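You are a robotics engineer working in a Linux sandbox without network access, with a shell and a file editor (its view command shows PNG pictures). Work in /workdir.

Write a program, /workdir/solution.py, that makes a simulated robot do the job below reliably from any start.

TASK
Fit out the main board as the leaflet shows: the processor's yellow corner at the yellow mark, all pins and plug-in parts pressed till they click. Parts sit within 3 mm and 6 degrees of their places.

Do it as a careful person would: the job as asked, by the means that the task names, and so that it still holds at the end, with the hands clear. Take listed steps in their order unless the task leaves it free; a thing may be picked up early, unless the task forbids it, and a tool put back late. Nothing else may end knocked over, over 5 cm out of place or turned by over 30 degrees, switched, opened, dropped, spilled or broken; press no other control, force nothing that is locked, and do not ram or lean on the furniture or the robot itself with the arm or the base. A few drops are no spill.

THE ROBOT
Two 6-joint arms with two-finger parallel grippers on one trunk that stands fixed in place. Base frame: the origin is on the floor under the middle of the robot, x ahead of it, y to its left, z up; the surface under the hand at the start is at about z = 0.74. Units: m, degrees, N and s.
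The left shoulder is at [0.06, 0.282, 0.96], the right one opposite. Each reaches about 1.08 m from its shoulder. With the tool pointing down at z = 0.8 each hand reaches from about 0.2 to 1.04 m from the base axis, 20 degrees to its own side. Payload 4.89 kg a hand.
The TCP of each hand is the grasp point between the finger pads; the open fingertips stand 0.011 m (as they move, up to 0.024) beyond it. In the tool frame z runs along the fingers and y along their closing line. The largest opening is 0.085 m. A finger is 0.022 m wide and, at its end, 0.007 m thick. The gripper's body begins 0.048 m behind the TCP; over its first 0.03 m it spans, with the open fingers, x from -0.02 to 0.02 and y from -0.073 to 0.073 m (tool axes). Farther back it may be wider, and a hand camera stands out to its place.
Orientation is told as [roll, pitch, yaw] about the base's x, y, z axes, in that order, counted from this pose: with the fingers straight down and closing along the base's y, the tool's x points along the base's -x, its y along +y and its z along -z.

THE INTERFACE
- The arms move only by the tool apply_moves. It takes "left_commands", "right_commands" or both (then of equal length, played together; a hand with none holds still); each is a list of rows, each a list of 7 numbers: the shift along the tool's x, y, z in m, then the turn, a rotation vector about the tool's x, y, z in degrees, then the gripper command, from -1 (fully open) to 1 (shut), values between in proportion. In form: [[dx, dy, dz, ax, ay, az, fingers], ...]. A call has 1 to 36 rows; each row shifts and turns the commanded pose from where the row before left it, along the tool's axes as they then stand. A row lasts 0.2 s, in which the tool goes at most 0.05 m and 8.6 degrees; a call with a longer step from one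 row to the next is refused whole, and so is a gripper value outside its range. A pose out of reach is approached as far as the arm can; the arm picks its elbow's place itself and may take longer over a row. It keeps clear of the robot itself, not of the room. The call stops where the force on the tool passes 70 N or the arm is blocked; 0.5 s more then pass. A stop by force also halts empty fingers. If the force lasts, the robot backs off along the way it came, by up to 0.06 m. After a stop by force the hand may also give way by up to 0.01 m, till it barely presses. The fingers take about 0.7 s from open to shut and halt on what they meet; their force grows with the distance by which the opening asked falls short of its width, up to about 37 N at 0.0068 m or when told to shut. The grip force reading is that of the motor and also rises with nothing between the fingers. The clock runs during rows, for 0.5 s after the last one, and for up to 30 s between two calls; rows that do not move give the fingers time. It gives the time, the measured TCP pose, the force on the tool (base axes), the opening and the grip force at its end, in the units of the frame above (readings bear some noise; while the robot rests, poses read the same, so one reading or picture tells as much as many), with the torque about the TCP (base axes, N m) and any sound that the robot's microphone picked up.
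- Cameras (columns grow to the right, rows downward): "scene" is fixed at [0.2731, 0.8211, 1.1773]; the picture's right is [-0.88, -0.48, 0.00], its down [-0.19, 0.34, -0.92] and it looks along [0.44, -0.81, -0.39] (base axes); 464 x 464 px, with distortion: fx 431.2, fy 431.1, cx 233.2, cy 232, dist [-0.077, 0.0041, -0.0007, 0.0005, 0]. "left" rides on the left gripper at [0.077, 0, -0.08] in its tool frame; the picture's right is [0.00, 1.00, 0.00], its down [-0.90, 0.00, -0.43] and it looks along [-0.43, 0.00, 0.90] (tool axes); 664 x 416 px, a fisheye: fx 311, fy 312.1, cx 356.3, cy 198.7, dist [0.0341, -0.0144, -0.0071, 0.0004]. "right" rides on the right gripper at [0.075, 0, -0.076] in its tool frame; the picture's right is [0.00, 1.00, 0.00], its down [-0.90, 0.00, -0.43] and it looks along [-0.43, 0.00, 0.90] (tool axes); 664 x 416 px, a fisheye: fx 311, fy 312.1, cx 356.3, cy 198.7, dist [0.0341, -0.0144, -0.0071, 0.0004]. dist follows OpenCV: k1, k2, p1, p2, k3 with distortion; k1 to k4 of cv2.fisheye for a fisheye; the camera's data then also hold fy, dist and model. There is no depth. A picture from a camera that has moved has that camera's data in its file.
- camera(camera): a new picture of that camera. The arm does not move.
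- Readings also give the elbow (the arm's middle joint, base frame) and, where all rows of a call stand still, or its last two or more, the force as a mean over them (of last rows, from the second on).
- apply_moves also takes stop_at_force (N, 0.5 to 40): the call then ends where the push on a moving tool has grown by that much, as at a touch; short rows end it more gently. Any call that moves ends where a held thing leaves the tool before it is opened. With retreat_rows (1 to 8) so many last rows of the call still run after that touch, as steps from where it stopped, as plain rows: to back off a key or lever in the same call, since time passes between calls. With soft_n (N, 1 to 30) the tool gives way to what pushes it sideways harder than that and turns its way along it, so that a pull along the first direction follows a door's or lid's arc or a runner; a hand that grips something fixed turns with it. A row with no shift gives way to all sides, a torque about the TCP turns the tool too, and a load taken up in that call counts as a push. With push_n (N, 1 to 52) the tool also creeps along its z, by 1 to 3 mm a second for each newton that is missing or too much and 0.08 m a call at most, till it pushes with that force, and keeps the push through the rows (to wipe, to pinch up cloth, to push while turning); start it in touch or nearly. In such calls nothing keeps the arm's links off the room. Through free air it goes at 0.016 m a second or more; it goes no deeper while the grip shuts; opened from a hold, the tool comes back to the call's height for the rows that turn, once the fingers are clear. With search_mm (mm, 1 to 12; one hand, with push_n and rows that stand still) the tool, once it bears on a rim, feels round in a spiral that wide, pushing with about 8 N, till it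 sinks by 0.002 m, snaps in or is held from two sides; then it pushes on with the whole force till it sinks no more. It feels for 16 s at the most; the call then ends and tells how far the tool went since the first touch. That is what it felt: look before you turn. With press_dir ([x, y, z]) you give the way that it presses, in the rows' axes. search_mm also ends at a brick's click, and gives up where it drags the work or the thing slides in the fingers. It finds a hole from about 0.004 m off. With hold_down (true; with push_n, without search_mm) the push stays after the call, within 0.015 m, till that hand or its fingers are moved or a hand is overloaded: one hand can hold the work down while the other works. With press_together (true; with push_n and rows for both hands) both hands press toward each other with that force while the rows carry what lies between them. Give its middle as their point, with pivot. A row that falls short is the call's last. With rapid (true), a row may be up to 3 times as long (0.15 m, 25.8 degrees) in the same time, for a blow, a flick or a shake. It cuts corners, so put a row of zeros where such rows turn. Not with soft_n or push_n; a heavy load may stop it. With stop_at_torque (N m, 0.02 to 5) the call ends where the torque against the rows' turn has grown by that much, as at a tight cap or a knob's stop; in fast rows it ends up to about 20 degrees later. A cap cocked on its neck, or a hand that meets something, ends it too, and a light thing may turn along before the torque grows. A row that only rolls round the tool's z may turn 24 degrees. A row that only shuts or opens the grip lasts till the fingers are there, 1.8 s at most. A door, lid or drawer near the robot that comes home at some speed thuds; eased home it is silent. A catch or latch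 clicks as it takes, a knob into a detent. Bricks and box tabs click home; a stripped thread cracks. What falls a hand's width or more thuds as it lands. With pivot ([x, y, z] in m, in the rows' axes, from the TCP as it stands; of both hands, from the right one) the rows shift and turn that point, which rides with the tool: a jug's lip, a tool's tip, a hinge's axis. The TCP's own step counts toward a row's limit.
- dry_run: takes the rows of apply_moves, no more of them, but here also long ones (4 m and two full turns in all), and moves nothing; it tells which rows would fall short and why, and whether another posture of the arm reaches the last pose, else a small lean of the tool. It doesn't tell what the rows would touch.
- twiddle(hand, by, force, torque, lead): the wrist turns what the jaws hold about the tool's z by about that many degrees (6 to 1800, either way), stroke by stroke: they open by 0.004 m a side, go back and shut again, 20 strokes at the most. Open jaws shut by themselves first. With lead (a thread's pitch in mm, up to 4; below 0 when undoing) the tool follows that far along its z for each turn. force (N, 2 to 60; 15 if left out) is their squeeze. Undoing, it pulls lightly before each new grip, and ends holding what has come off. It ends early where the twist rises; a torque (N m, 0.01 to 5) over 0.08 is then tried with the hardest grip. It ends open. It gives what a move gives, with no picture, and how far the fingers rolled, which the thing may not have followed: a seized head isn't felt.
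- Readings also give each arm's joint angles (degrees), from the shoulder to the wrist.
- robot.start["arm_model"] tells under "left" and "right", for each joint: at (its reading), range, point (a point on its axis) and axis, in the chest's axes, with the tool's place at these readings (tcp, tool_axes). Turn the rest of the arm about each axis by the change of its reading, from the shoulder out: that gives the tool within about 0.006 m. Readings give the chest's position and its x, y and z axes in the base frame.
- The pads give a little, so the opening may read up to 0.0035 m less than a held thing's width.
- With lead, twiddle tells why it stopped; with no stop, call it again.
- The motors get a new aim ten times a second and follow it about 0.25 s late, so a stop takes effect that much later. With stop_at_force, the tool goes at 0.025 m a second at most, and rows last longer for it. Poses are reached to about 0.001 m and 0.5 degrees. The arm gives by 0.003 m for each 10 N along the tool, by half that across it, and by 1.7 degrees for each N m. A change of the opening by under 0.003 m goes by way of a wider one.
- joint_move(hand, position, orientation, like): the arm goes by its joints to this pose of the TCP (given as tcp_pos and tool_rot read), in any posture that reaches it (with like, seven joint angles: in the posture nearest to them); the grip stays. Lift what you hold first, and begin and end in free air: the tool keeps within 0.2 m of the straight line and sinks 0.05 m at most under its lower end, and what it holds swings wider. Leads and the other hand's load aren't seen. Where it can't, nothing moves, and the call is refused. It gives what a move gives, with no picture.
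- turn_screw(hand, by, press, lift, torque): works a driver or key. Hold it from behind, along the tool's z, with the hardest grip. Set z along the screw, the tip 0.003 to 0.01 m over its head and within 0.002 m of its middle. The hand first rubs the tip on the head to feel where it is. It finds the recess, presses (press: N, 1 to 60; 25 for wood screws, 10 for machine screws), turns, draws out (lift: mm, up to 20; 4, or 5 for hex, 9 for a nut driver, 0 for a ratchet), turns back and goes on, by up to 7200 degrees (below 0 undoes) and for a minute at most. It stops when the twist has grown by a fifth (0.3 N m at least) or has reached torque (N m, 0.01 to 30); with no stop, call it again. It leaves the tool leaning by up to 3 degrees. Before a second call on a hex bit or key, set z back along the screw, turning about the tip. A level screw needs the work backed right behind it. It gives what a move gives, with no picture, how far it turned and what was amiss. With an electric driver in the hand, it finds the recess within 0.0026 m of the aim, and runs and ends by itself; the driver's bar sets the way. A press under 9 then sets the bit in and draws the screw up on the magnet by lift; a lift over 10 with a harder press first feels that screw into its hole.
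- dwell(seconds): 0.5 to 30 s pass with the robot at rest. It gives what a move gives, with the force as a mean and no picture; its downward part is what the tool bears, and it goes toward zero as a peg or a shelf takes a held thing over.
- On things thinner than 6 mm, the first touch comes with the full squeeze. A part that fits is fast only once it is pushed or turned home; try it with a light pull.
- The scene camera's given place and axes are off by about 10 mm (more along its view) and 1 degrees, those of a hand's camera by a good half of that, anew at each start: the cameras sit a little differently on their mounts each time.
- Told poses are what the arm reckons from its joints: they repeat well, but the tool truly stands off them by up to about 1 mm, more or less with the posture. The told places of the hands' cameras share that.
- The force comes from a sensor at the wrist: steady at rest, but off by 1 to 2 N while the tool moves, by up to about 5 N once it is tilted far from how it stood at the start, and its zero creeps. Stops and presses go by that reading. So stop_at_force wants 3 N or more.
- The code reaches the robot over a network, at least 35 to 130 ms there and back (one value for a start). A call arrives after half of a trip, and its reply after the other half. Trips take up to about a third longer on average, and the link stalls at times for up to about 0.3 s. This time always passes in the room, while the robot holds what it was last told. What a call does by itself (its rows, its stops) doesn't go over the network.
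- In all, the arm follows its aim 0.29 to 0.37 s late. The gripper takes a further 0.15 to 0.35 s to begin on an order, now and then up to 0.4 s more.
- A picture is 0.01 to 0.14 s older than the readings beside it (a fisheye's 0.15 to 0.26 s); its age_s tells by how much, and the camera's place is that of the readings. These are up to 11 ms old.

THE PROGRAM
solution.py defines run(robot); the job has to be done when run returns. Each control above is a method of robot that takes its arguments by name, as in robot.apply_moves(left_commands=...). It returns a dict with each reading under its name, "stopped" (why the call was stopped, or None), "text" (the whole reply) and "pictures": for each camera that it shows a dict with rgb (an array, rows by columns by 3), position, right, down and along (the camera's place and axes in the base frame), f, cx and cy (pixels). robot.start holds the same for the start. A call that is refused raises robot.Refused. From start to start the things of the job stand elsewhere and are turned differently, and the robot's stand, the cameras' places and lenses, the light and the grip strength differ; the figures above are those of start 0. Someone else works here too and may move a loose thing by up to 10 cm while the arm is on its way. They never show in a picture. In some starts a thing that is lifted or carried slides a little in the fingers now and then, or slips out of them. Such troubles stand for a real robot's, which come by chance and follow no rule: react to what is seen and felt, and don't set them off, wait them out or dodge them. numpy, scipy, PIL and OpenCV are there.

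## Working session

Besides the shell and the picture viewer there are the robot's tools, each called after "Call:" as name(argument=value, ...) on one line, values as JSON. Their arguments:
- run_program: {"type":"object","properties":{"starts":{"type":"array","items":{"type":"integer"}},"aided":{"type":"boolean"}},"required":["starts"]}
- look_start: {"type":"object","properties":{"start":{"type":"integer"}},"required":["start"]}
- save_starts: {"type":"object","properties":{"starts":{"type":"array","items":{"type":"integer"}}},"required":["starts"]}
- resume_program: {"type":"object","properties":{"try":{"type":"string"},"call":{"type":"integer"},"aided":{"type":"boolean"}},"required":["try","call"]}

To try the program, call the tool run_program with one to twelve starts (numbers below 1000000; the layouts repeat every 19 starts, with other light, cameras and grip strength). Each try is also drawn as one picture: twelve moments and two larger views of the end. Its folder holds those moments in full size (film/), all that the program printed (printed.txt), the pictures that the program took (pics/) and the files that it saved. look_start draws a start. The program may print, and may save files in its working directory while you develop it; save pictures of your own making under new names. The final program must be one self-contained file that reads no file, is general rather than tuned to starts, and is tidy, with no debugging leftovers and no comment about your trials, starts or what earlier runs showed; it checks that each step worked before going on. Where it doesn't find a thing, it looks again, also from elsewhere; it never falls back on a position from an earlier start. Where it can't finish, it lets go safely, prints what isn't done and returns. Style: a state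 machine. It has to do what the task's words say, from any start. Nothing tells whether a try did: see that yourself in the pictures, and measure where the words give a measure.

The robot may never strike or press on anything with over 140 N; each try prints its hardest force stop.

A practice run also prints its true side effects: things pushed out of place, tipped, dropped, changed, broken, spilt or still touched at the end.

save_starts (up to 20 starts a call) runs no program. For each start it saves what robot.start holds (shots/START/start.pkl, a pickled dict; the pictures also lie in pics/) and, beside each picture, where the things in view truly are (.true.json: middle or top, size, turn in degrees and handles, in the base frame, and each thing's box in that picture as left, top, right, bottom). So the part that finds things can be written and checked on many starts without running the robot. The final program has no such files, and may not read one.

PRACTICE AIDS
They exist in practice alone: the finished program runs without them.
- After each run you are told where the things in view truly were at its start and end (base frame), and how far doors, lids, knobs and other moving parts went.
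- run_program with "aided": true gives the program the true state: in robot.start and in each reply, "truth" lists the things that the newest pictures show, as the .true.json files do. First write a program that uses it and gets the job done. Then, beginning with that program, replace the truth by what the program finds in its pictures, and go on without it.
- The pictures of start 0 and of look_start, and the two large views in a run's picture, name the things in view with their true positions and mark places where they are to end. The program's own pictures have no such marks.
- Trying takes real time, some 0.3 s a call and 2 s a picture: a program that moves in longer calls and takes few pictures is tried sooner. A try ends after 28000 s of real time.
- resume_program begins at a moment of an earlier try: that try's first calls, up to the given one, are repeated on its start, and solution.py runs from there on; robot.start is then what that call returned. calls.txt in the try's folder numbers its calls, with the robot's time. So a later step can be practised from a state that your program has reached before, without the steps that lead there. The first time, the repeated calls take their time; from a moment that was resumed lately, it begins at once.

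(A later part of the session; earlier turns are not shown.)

View /workdir/v/s0_scene.png

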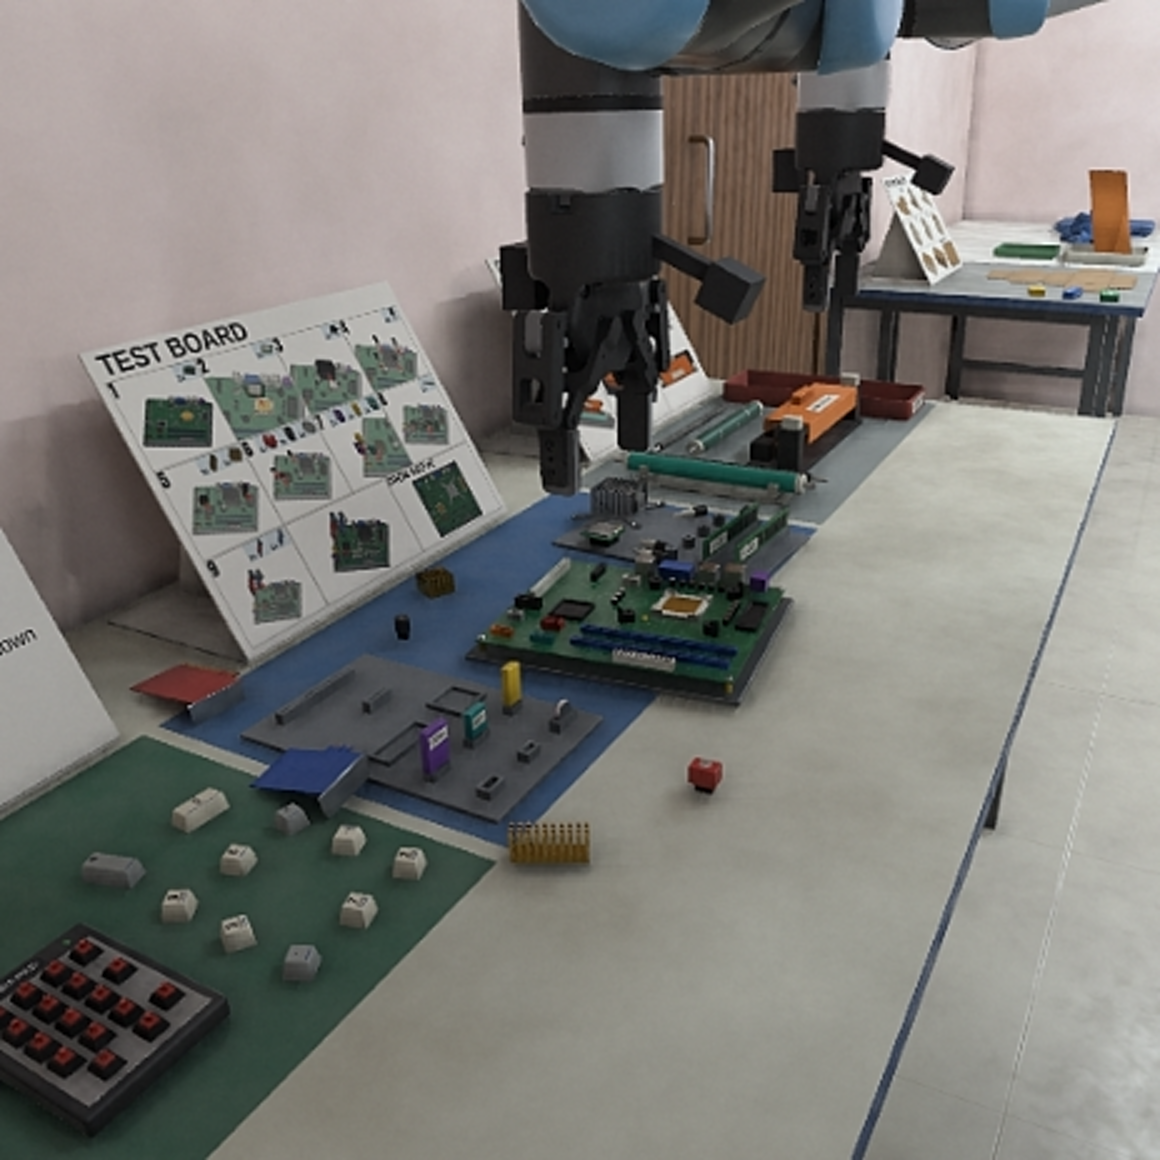

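View /workdir/v/s0_right.png

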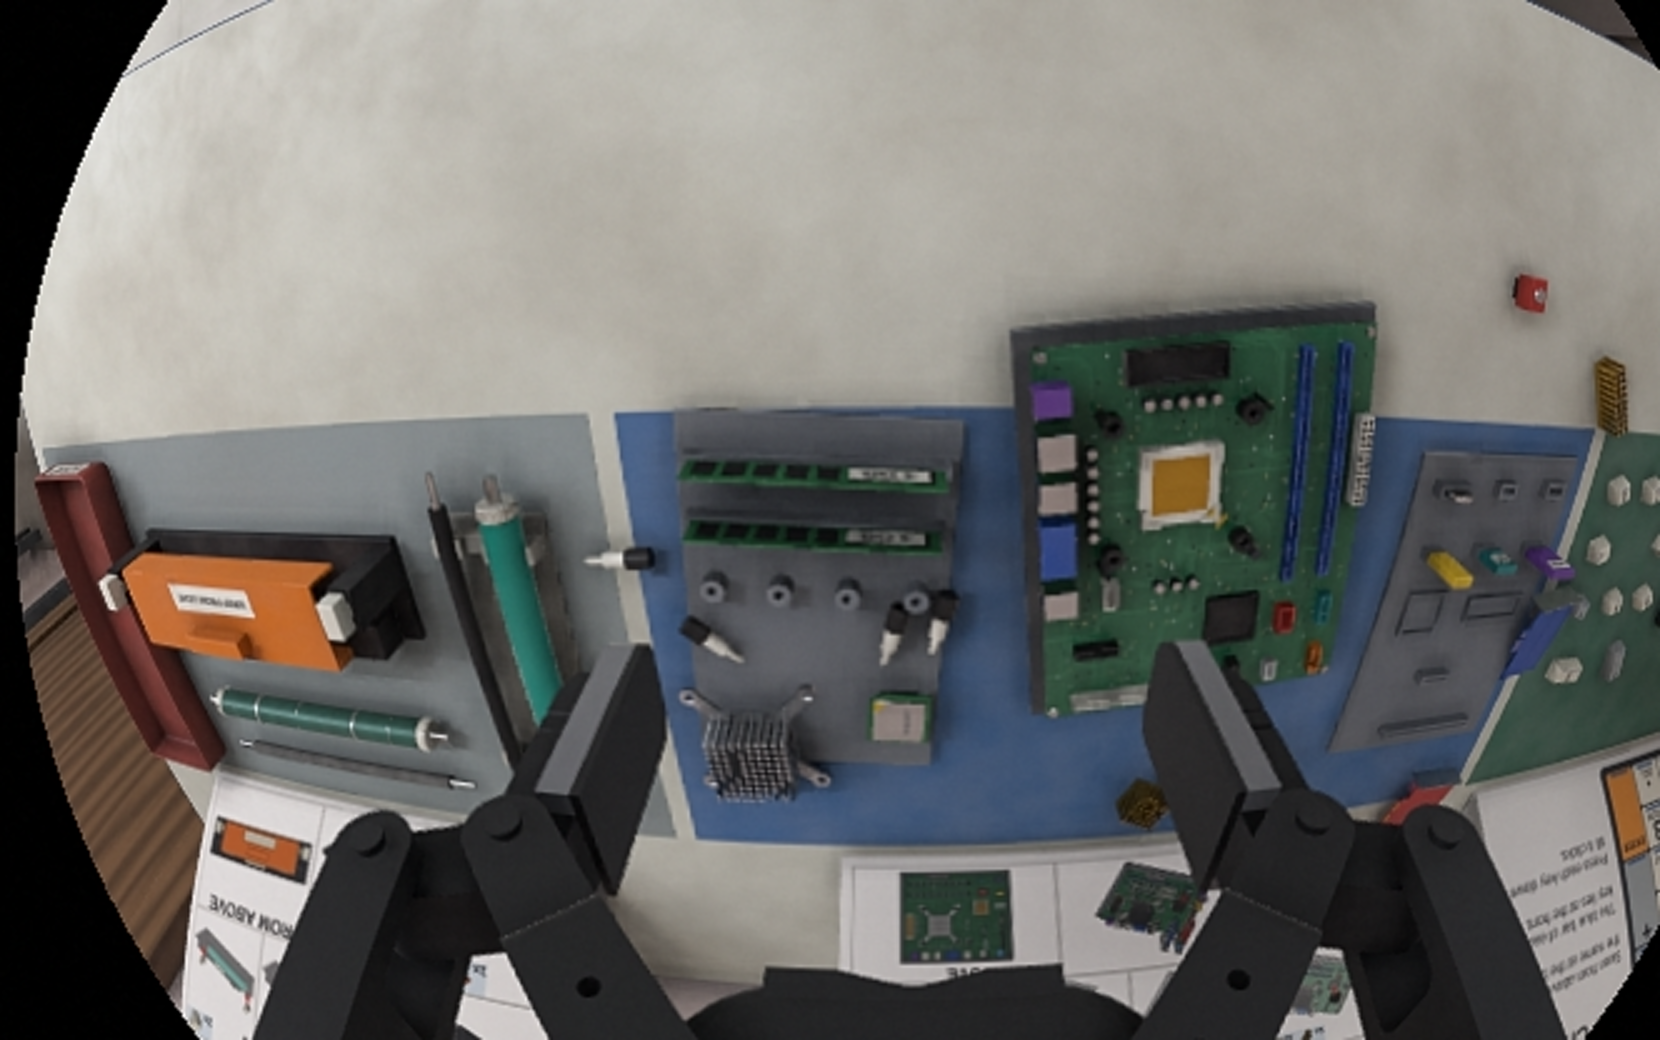

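```bash
cd /workdir; mkdir -p dev; cat > dev/base.py <<'EOF'
import numpy as np, cv2, math, pickle, json
from scipy.spatial.transform import Rotation as Rot
R0 = np.diag([-1.0, 1.0, -1.0])
def rpy2R(rpy): return Rot.from_euler('xyz', rpy, degrees=True).as_matrix() @ R0
def R2rpy(R): return Rot.from_matrix(R @ R0).as_euler('xyz', degrees=True)
def unit(v):
    v=np.asarray(v,float); return v/np.linalg.norm(v)
class Cam:
    def __init__(s,p):
        s.p=np.array(p['position'],float); s.R=np.array([p['right'],p['down'],p['along']],float).T
        u,_,vt=np.linalg.svd(s.R); s.R=u@vt
        s.K=np.array([[p['f'],0,p['cx']],[0,p.get('fy',p['f']),p['cy']],[0,0,1]],float); s.d=np.array(p['dist'],float); s.fish=p['model']=='fisheye'
        s.rgb=p.get('rgb')
    def project(s,P):
        P=np.asarray(P,float); q=(P-s.p)@s.R
        x,y,z=q[...,0],q[...,1],q[...,2]
        if s.fish:
            r=np.hypot(x,y)+1e-12; th=np.arctan2(r,z); t2=th*th
            td=th*(1+t2*(s.d[0]+t2*(s.d[1]+t2*(s.d[2]+t2*s.d[3]))))
            a,b=x/r*td,y/r*td
        else:
            a,b=x/z,y/z; r2=a*a+b*b; k=1+r2*(s.d[0]+r2*(s.d[1]+r2*s.d[4]))
            a,b=a*k+2*s.d[2]*a*b+s.d[3]*(r2+2*a*a), b*k+s.d[2]*(r2+2*b*b)+2*s.d[3]*a*b
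        return np.stack([s.K[0,0]*a+s.K[0,2],s.K[1,1]*b+s.K[1,2]],-1)
    def ray(s,uv):
        uv=np.asarray(uv,float); a=(uv[...,0]-s.K[0,2])/s.K[0,0]; b=(uv[...,1]-s.K[1,2])/s.K[1,1]
        if s.fish:
            td=np.hypot(a,b)+1e-12; th=td.copy()
            for _ in range(8):
                t2=th*th; th=td/(1+t2*(s.d[0]+t2*(s.d[1]+t2*(s.d[2]+t2*s.d[3]))))
            q=np.stack([a/td*np.sin(th),b/td*np.sin(th),np.cos(th)],-1)
        else:
            u=cv2.undistortPoints(uv.reshape(-1,1,2),s.K,s.d).reshape(uv.shape)
            q=np.concatenate([u,np.ones(uv.shape[:-1]+(1,))],-1); q/=np.linalg.norm(q,axis=-1,keepdims=True)
        return q@s.R.T
    def onz(s,uv,z):
        r=s.ray(uv); return s.p+r*((z-s.p[2])/r[...,2])[...,None]
class Arm:
    def __init__(s,robot):
        s.r=robot; s.last=robot.start; s.g={'left':-1,'right':-1}
    def pose(s,h): return np.array(s.last[h+'_tcp_pos']),rpy2R(s.last[h+'_tool_rot'])
    def rows(s,h,p,R,g=None,step=0.045,ang=8.0):
        p0,Ra=s.pose(h); g=s.g[h] if g is None else g
        rv=Rot.from_matrix(Ra.T@R).as_rotvec(); n=max(1,int(np.ceil(max(np.linalg.norm(p-p0)/step,np.degrees(np.linalg.norm(rv))/ang))))
        rows=[]; Rk=Ra
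        for i in range(n):
            rows.append(list(Rk.T@((p-p0)/n))+list(np.degrees(rv/n))+[g]); Rk=Rk@Rot.from_rotvec(rv/n).as_matrix()
        return [[float(x) for x in r] for r in rows]
    def go(s,h,p,R,g=None,step=0.045,**kw):
        p=np.array(p,float); rows=s.rows(h,p,R,g,step)
        if g is not None: s.g[h]=g
        for i in range(0,len(rows),36):
            s.last=s.r.apply_moves(**{h+'_commands':rows[i:i+36]},**kw)
            if s.last['stopped']: print('stopped',s.last['stopped']); break
        return s.last
EOF
python3 -c "
import sys; sys.path.insert(0,'dev')
from base import *
d=pickle.load(open('shots/0/start.pkl','rb'))
c=Cam(d['pictures']['scene'])
print(c.onz(np.array([[508,513],[248,660]])/2.5,0.74))
c2=Cam(d['pictures']['right'])
print(c2.onz(np.array([[842,858.]])/2.5,0.74))
for uv,y in (((80,355),None),((385,283),None)):
    r=c.ray(np.array(uv)/2.5); print([np.round(c.p+r*t,3) for t in (0.9,1,1.1,1.2)])
"
cat > v/mont.py <<'EOF'
import sys,cv2,numpy as np
out=sys.argv[1]; cols=int(sys.argv[2]); sc=float(sys.argv[3]); ims=[cv2.resize(cv2.imread(f),None,fx=sc,fy=sc,interpolation=cv2.INTER_CUBIC if sc>1 else cv2.INTER_AREA) for f in sys.argv[4:]]
h=max(i.shape[0] for i in ims); w=max(i.shape[1] for i in ims); rows=(len(ims)+cols-1)//cols
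M=np.zeros((rows*h,cols*w,3),np.uint8)
for k,i in enumerate(ims):
    M[k//cols*h:k//cols*h+i.shape[0],k%cols*w:k%cols*w+i.shape[1]]=i
    cv2.putText(M,'/'.join(sys.argv[4+k].split('/')[-3:]),(k%cols*w+3,k//cols*h+12),0,0.4,(0,255,255),1)
cv2.imwrite(out,M)
EOF
python3 v/mont.py v/m.png 4 1 shots/{2,3,4,5,6,7,8,9,10,11,12,13}/pics/000_scene.png
```

```text
[[ 0.95385066 -0.22675949  0.74      ]
 [ 0.94555081  0.21896717  0.74      ]]
[[ 0.93025296 -0.16388462  0.74      ]]
[array([0.992, 0.302, 1.023]), array([1.072, 0.245, 1.006]), array([1.152, 0.187, 0.989]), array([1.232, 0.129, 0.972])]
[array([0.835, 0.127, 1.064]), array([0.897, 0.05 , 1.051]), array([ 0.96 , -0.027,  1.038]), array([ 1.022, -0.104,  1.026])]
```

View /workdir/v/m.png

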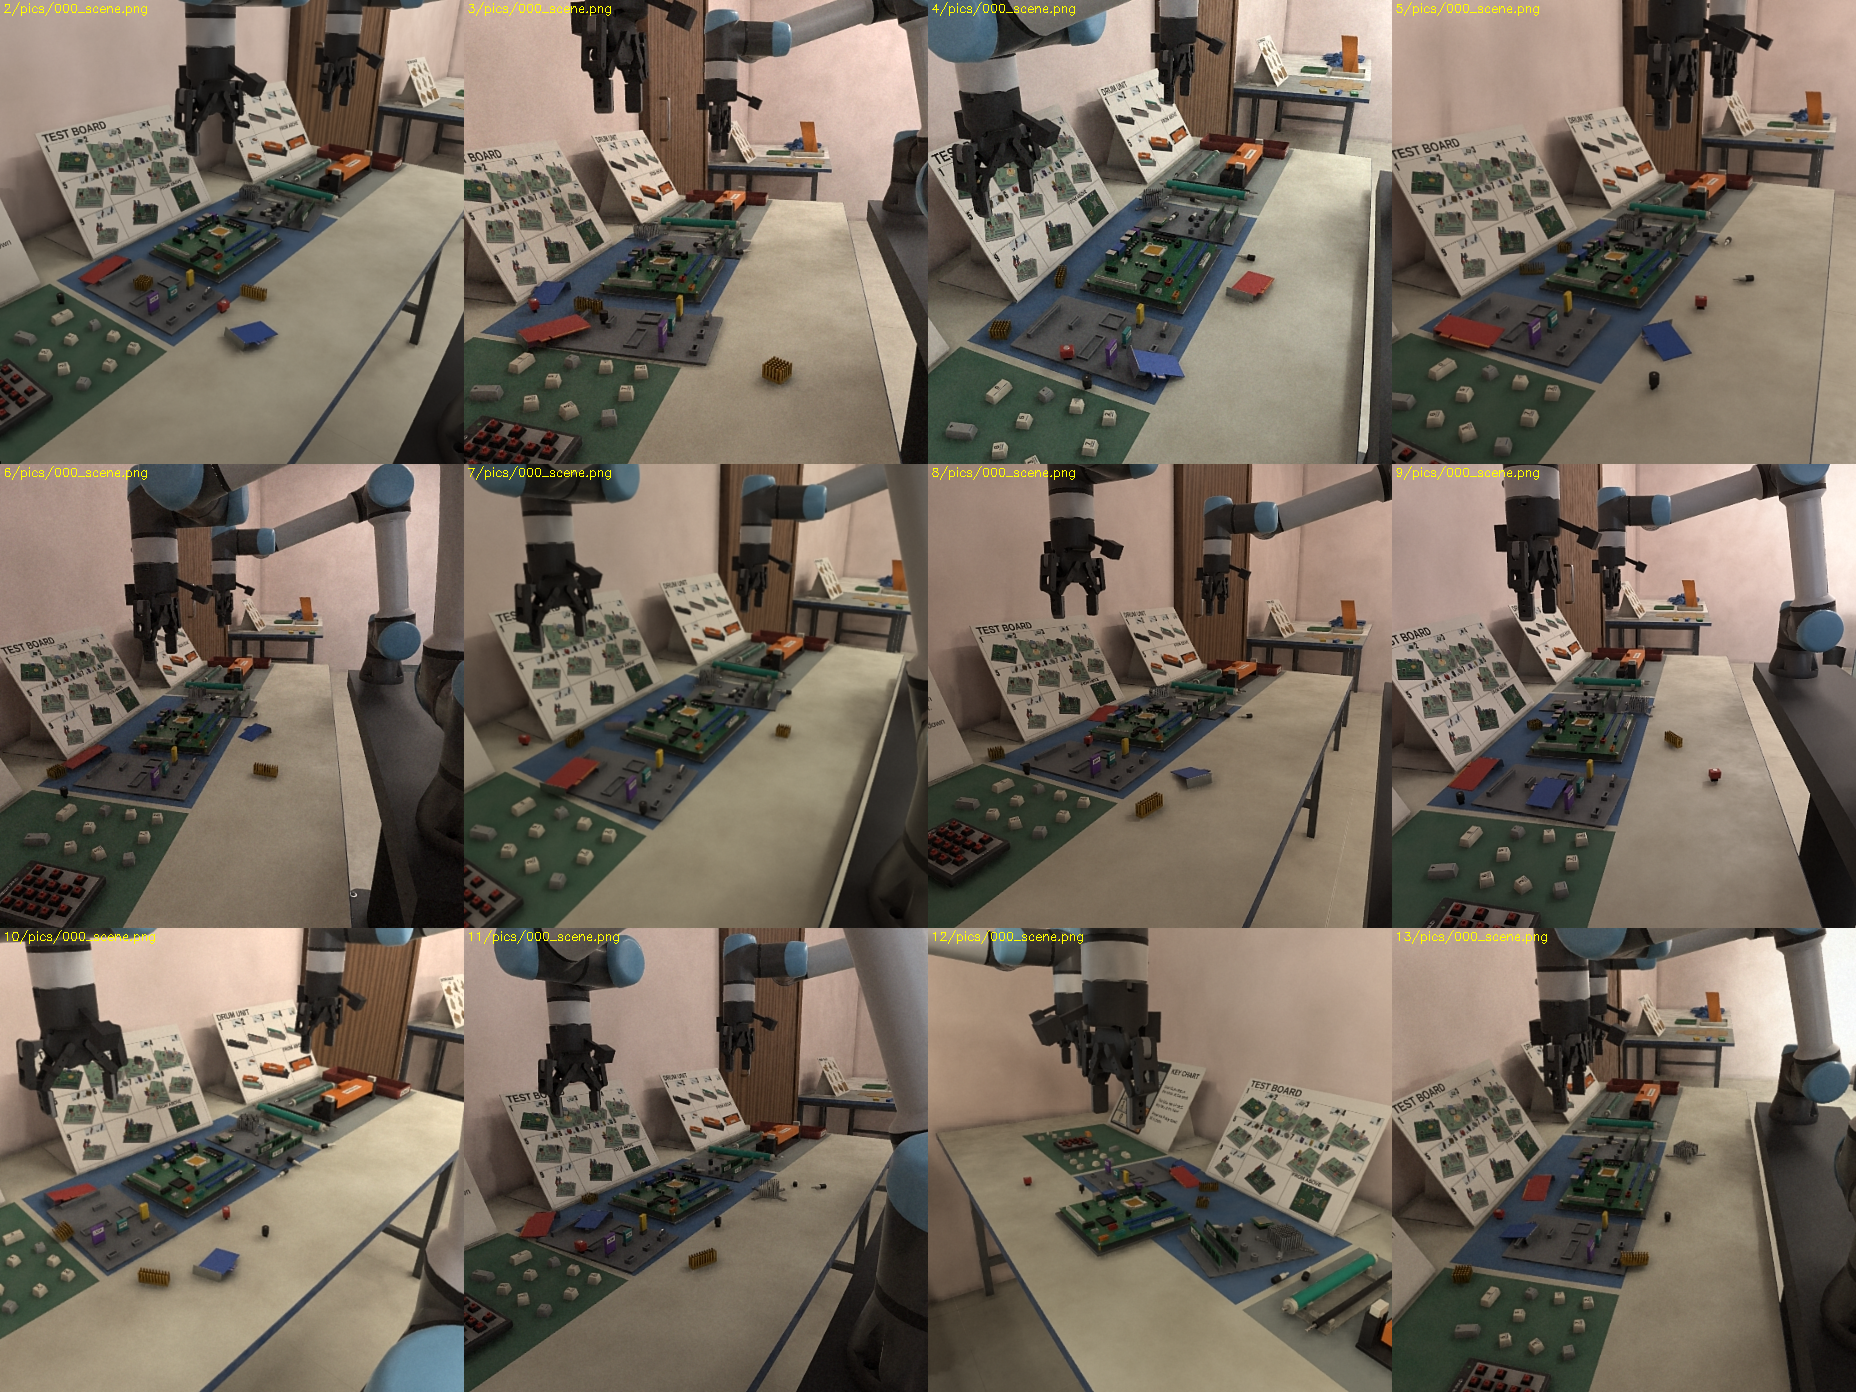

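```bash
cd /workdir; cat dev/base.py > solution.py; cat >> solution.py <<'EOF'
def run(robot):
    a=Arm(robot)
    def campose(h,cp,R):
        return np.array(cp)-R@np.array([0.076,0,-0.078])
    n=np.array([-0.866,0,0.5]); up=np.array([0.5,0,0.866])
    a.go('left',[0.5,0.45,1.05],rpy2R([0,0,0]))
    R=rpy2R([0,-45,0])
    def view(y,v,d=0.15):
        c=np.array([0.94,y,0.74])+up*v+n*d
        a.go('right',campose('right',c,R),R,stop_at_force=None) if False else a.go('right',campose('right',c,R),R)
        r=robot.camera(camera='right')
    view(0,0.17,0.3)
    for v,ys in ((0.25,(-0.15,-0.05,0.05,0.15)),(0.16,(0.15,0.05,-0.05,-0.15)),(0.07,(-0.15,-0.05,0.05,0.15))):
        for y in ys: view(y,v,0.16)
EOF
```

```text
(no output)
```

Call:
run_program(starts=[0], aided=true)

```text
start 0: the program ran to its end; ended at 21 s after 27 calls; force stops 0; side effects: none; picture: runs/003_start0/film.png
truly, at the start (base frame, m): main board middle [0.656, 0.044, 0.759], turned -173.0 degrees; processor middle [0.781, -0.128, 0.759], turned -3.0 degrees; finned cooler middle [0.81, -0.219, 0.762], turned 4.0 degrees; push pin middle [0.724, -0.131, 0.751], turned -105.0 degrees; push pin middle [0.715, -0.104, 0.751], turned -102.0 degrees; push pin middle [0.729, -0.237, 0.751], turned -39.0 degrees; push pin middle [0.676, -0.289, 0.746], turned -177.0 degrees; memory card middle [0.617, -0.171, 0.761], turned -93.0 degrees; memory card middle [0.652, -0.173, 0.761], turned -93.0 degrees; sound card middle [0.943, 0.311, 0.741], turned 175.0 degrees; network card middle [0.758, 0.363, 0.745], turned -150.0 degrees; square heat sink middle [0.878, 0.048, 0.75], turned 154.0 degrees; narrow heat sink middle [0.562, 0.355, 0.751], turned -62.0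 degrees; disk module middle [0.678, 0.318, 0.766], turned -90.0 degrees; security module middle [0.678, 0.268, 0.76], turned -90.0 degrees; boot stick middle [0.678, 0.218, 0.766], turned -90.0 degrees
truly, at the end (base frame, m): main board middle [0.656, 0.044, 0.759], turned -173.0 degrees; processor middle [0.781, -0.128, 0.759], turned -3.0 degrees; finned cooler middle [0.81, -0.219, 0.762], turned 4.0 degrees; push pin middle [0.724, -0.131, 0.751], turned -105.0 degrees; push pin middle [0.715, -0.104, 0.751], turned -102.0 degrees; push pin middle [0.729, -0.237, 0.751], turned -39.0 degrees; push pin middle [0.676, -0.289, 0.746], turned -177.0 degrees; memory card middle [0.617, -0.171, 0.761], turned -93.0 degrees; memory card middle [0.652, -0.173, 0.761], turned -93.0 degrees; sound card middle [0.943, 0.311, 0.741], turned 175.0 degrees; network card middle [0.758, 0.363, 0.745], turned -150.0 degrees; square heat sink middle [0.878, 0.048, 0.75], turned 154.0 degrees; narrow heat sink middle [0.562, 0.355, 0.751], turned -62.0 degrees; disk module middle [0.678, 0.318, 0.766], turned -90.0 degrees; security module middle [0.678, 0.268, 0.76], turned -90.0 degrees; boot stick middle [0.678, 0.218, 0.766], turned -90.0 degrees
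```

```bash
cd /workdir; ls -R runs/003_start0; cat runs/003_start0/calls.txt | head -30; cat runs/003_start0/printed.txt
```

```text
runs/003_start0:
calls.txt
film
film.png
pics
printed.txt
solution.py

runs/003_start0/film:
00_0s.png
01_0s.png
02_6s.png
03_6s.png
04_6s.png
05_11s.png
06_11s.png
07_17s.png
08_17s.png
09_17s.png
10_21s.png
11_21s.png

runs/003_start0/pics:
000_left.json
000_left.png
000_right.json
000_right.png
000_scene.json
000_scene.png
003_right.json
003_right.png
006_right.json
006_right.png
008_right.json
008_right.png
010_right.json
010_right.png
012_right.json
012_right.png
014_right.json
014_right.png
017_right.json
017_right.png
019_right.json
019_right.png
021_right.json
021_right.png
024_right.json
024_right.png
026_right.json
026_right.png
028_right.json
028_right.png
030_right.json
030_right.png
1 1.7 s apply_moves
2 4.1 s apply_moves
3 4.2 s camera
4 6.1 s apply_moves
5 6.2 s camera
6 7.7 s apply_moves
7 7.8 s camera
8 8.8 s apply_moves
9 8.9 s camera
10 9.8 s apply_moves
11 9.9 s camera
12 11.0 s apply_moves
13 11.1 s camera
14 12.5 s apply_moves
15 12.6 s camera
16 13.9 s apply_moves
17 14.0 s camera
18 15.4 s apply_moves
19 15.5 s camera
20 16.9 s apply_moves
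21 16.9 s camera
22 18.4 s apply_moves
23 18.5 s camera
24 19.9 s apply_moves
25 20.0 s camera
26 21.3 s apply_moves
27 21.4 s camera
```

View /workdir/runs/003_start0/film.png

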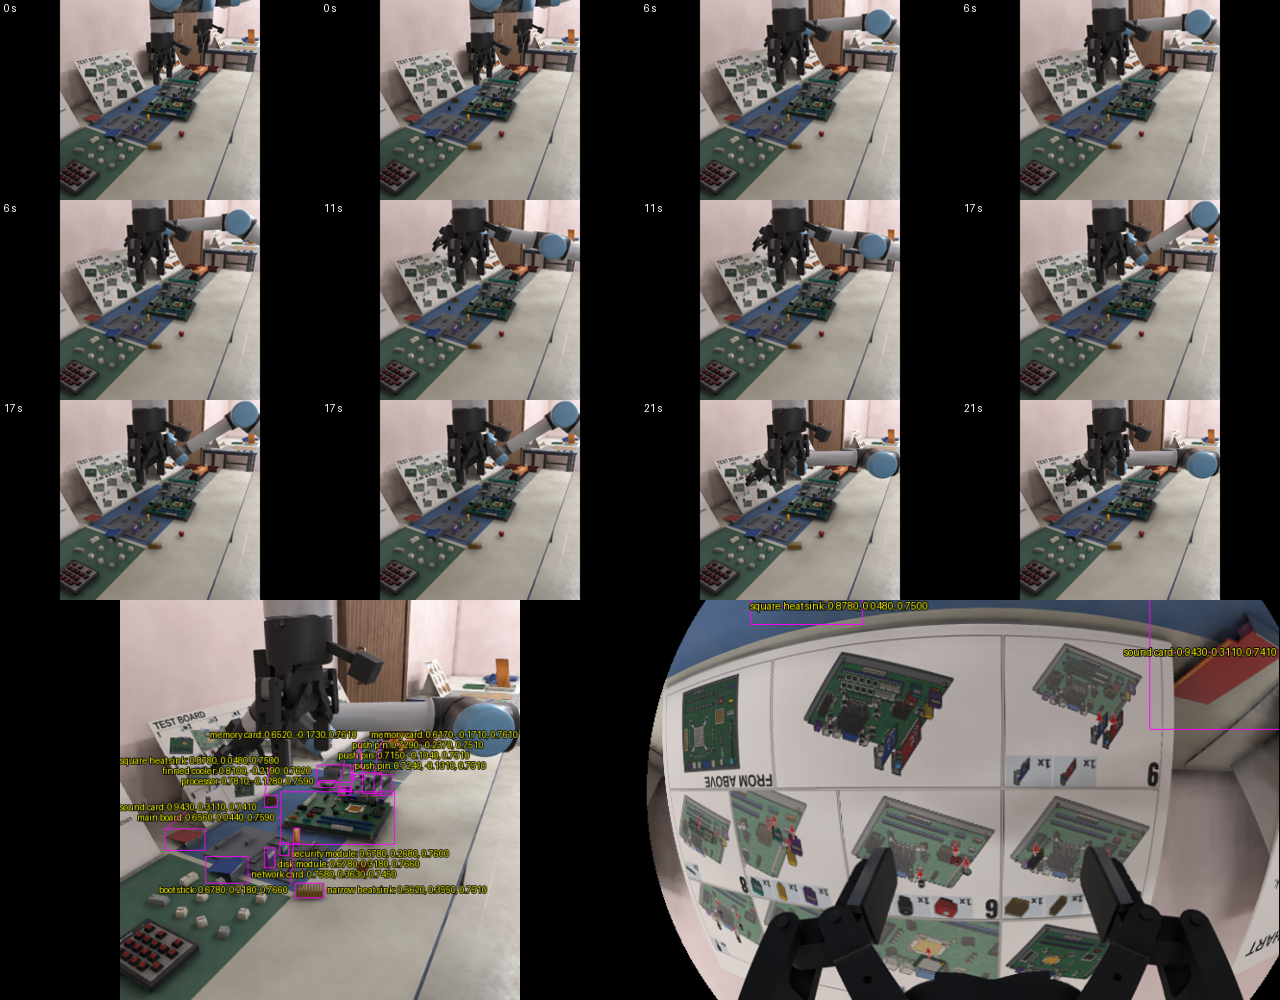

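```bash
cd /workdir; cat > dev/io_.py <<'EOF'
import json,cv2,glob,numpy as np
from base import *
def load(f):
    f=f[:-4] if f.endswith('.png') else f
    p=json.load(open(f+'.json')); p['rgb']=cv2.imread(f+'.png')[...,::-1].copy(); return p
def rect(c,o,ex,ey,w,h,res,interp=cv2.INTER_CUBIC):
    u,v=np.meshgrid((np.arange(int(w/res))+.5)*res-w/2,(np.arange(int(h/res))+.5)*res-h/2)
    P=np.array(o)+u[...,None]*np.array(ex)+v[...,None]*np.array(ey)
    uv=c.project(P).astype(np.float32)
    return cv2.remap(c.rgb,uv[...,0],uv[...,1],interp)
def save(f,im): cv2.imwrite(f,im[...,::-1] if im.ndim==3 else im)
EOF
python3 -c "
import sys; sys.path.insert(0,'dev')
from io_ import *
fs=sorted(glob.glob('runs/003_start0/pics/0*_right.png'))[1:]
up=np.array([0.5,0,0.866]); n=np.array([-0.866,0,0.5])
c=Cam(load(fs[0])); save('v/l0.png',rect(c,np.array([0.94,0,0.74])+up*0.16,[0,-1,0],-up,0.5,0.38,0.0004))
ims=[]
for f in fs[1:]:
    c=Cam(load(f)); o=c.p-n*((c.p-np.array([0.94,0,0.74]))@n)
    ims.append(rect(c,o,[0,-1,0],-up,0.15,0.14,0.00022))
for r in range(3):
    row=ims[r*4:r*4+4]; row=row if r==1 else row[::-1]
    save(f'v/l{r+1}.png',np.vstack([np.hstack(row[:2]),np.hstack(row[2:])]))
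"
```

```text
(no output)
```

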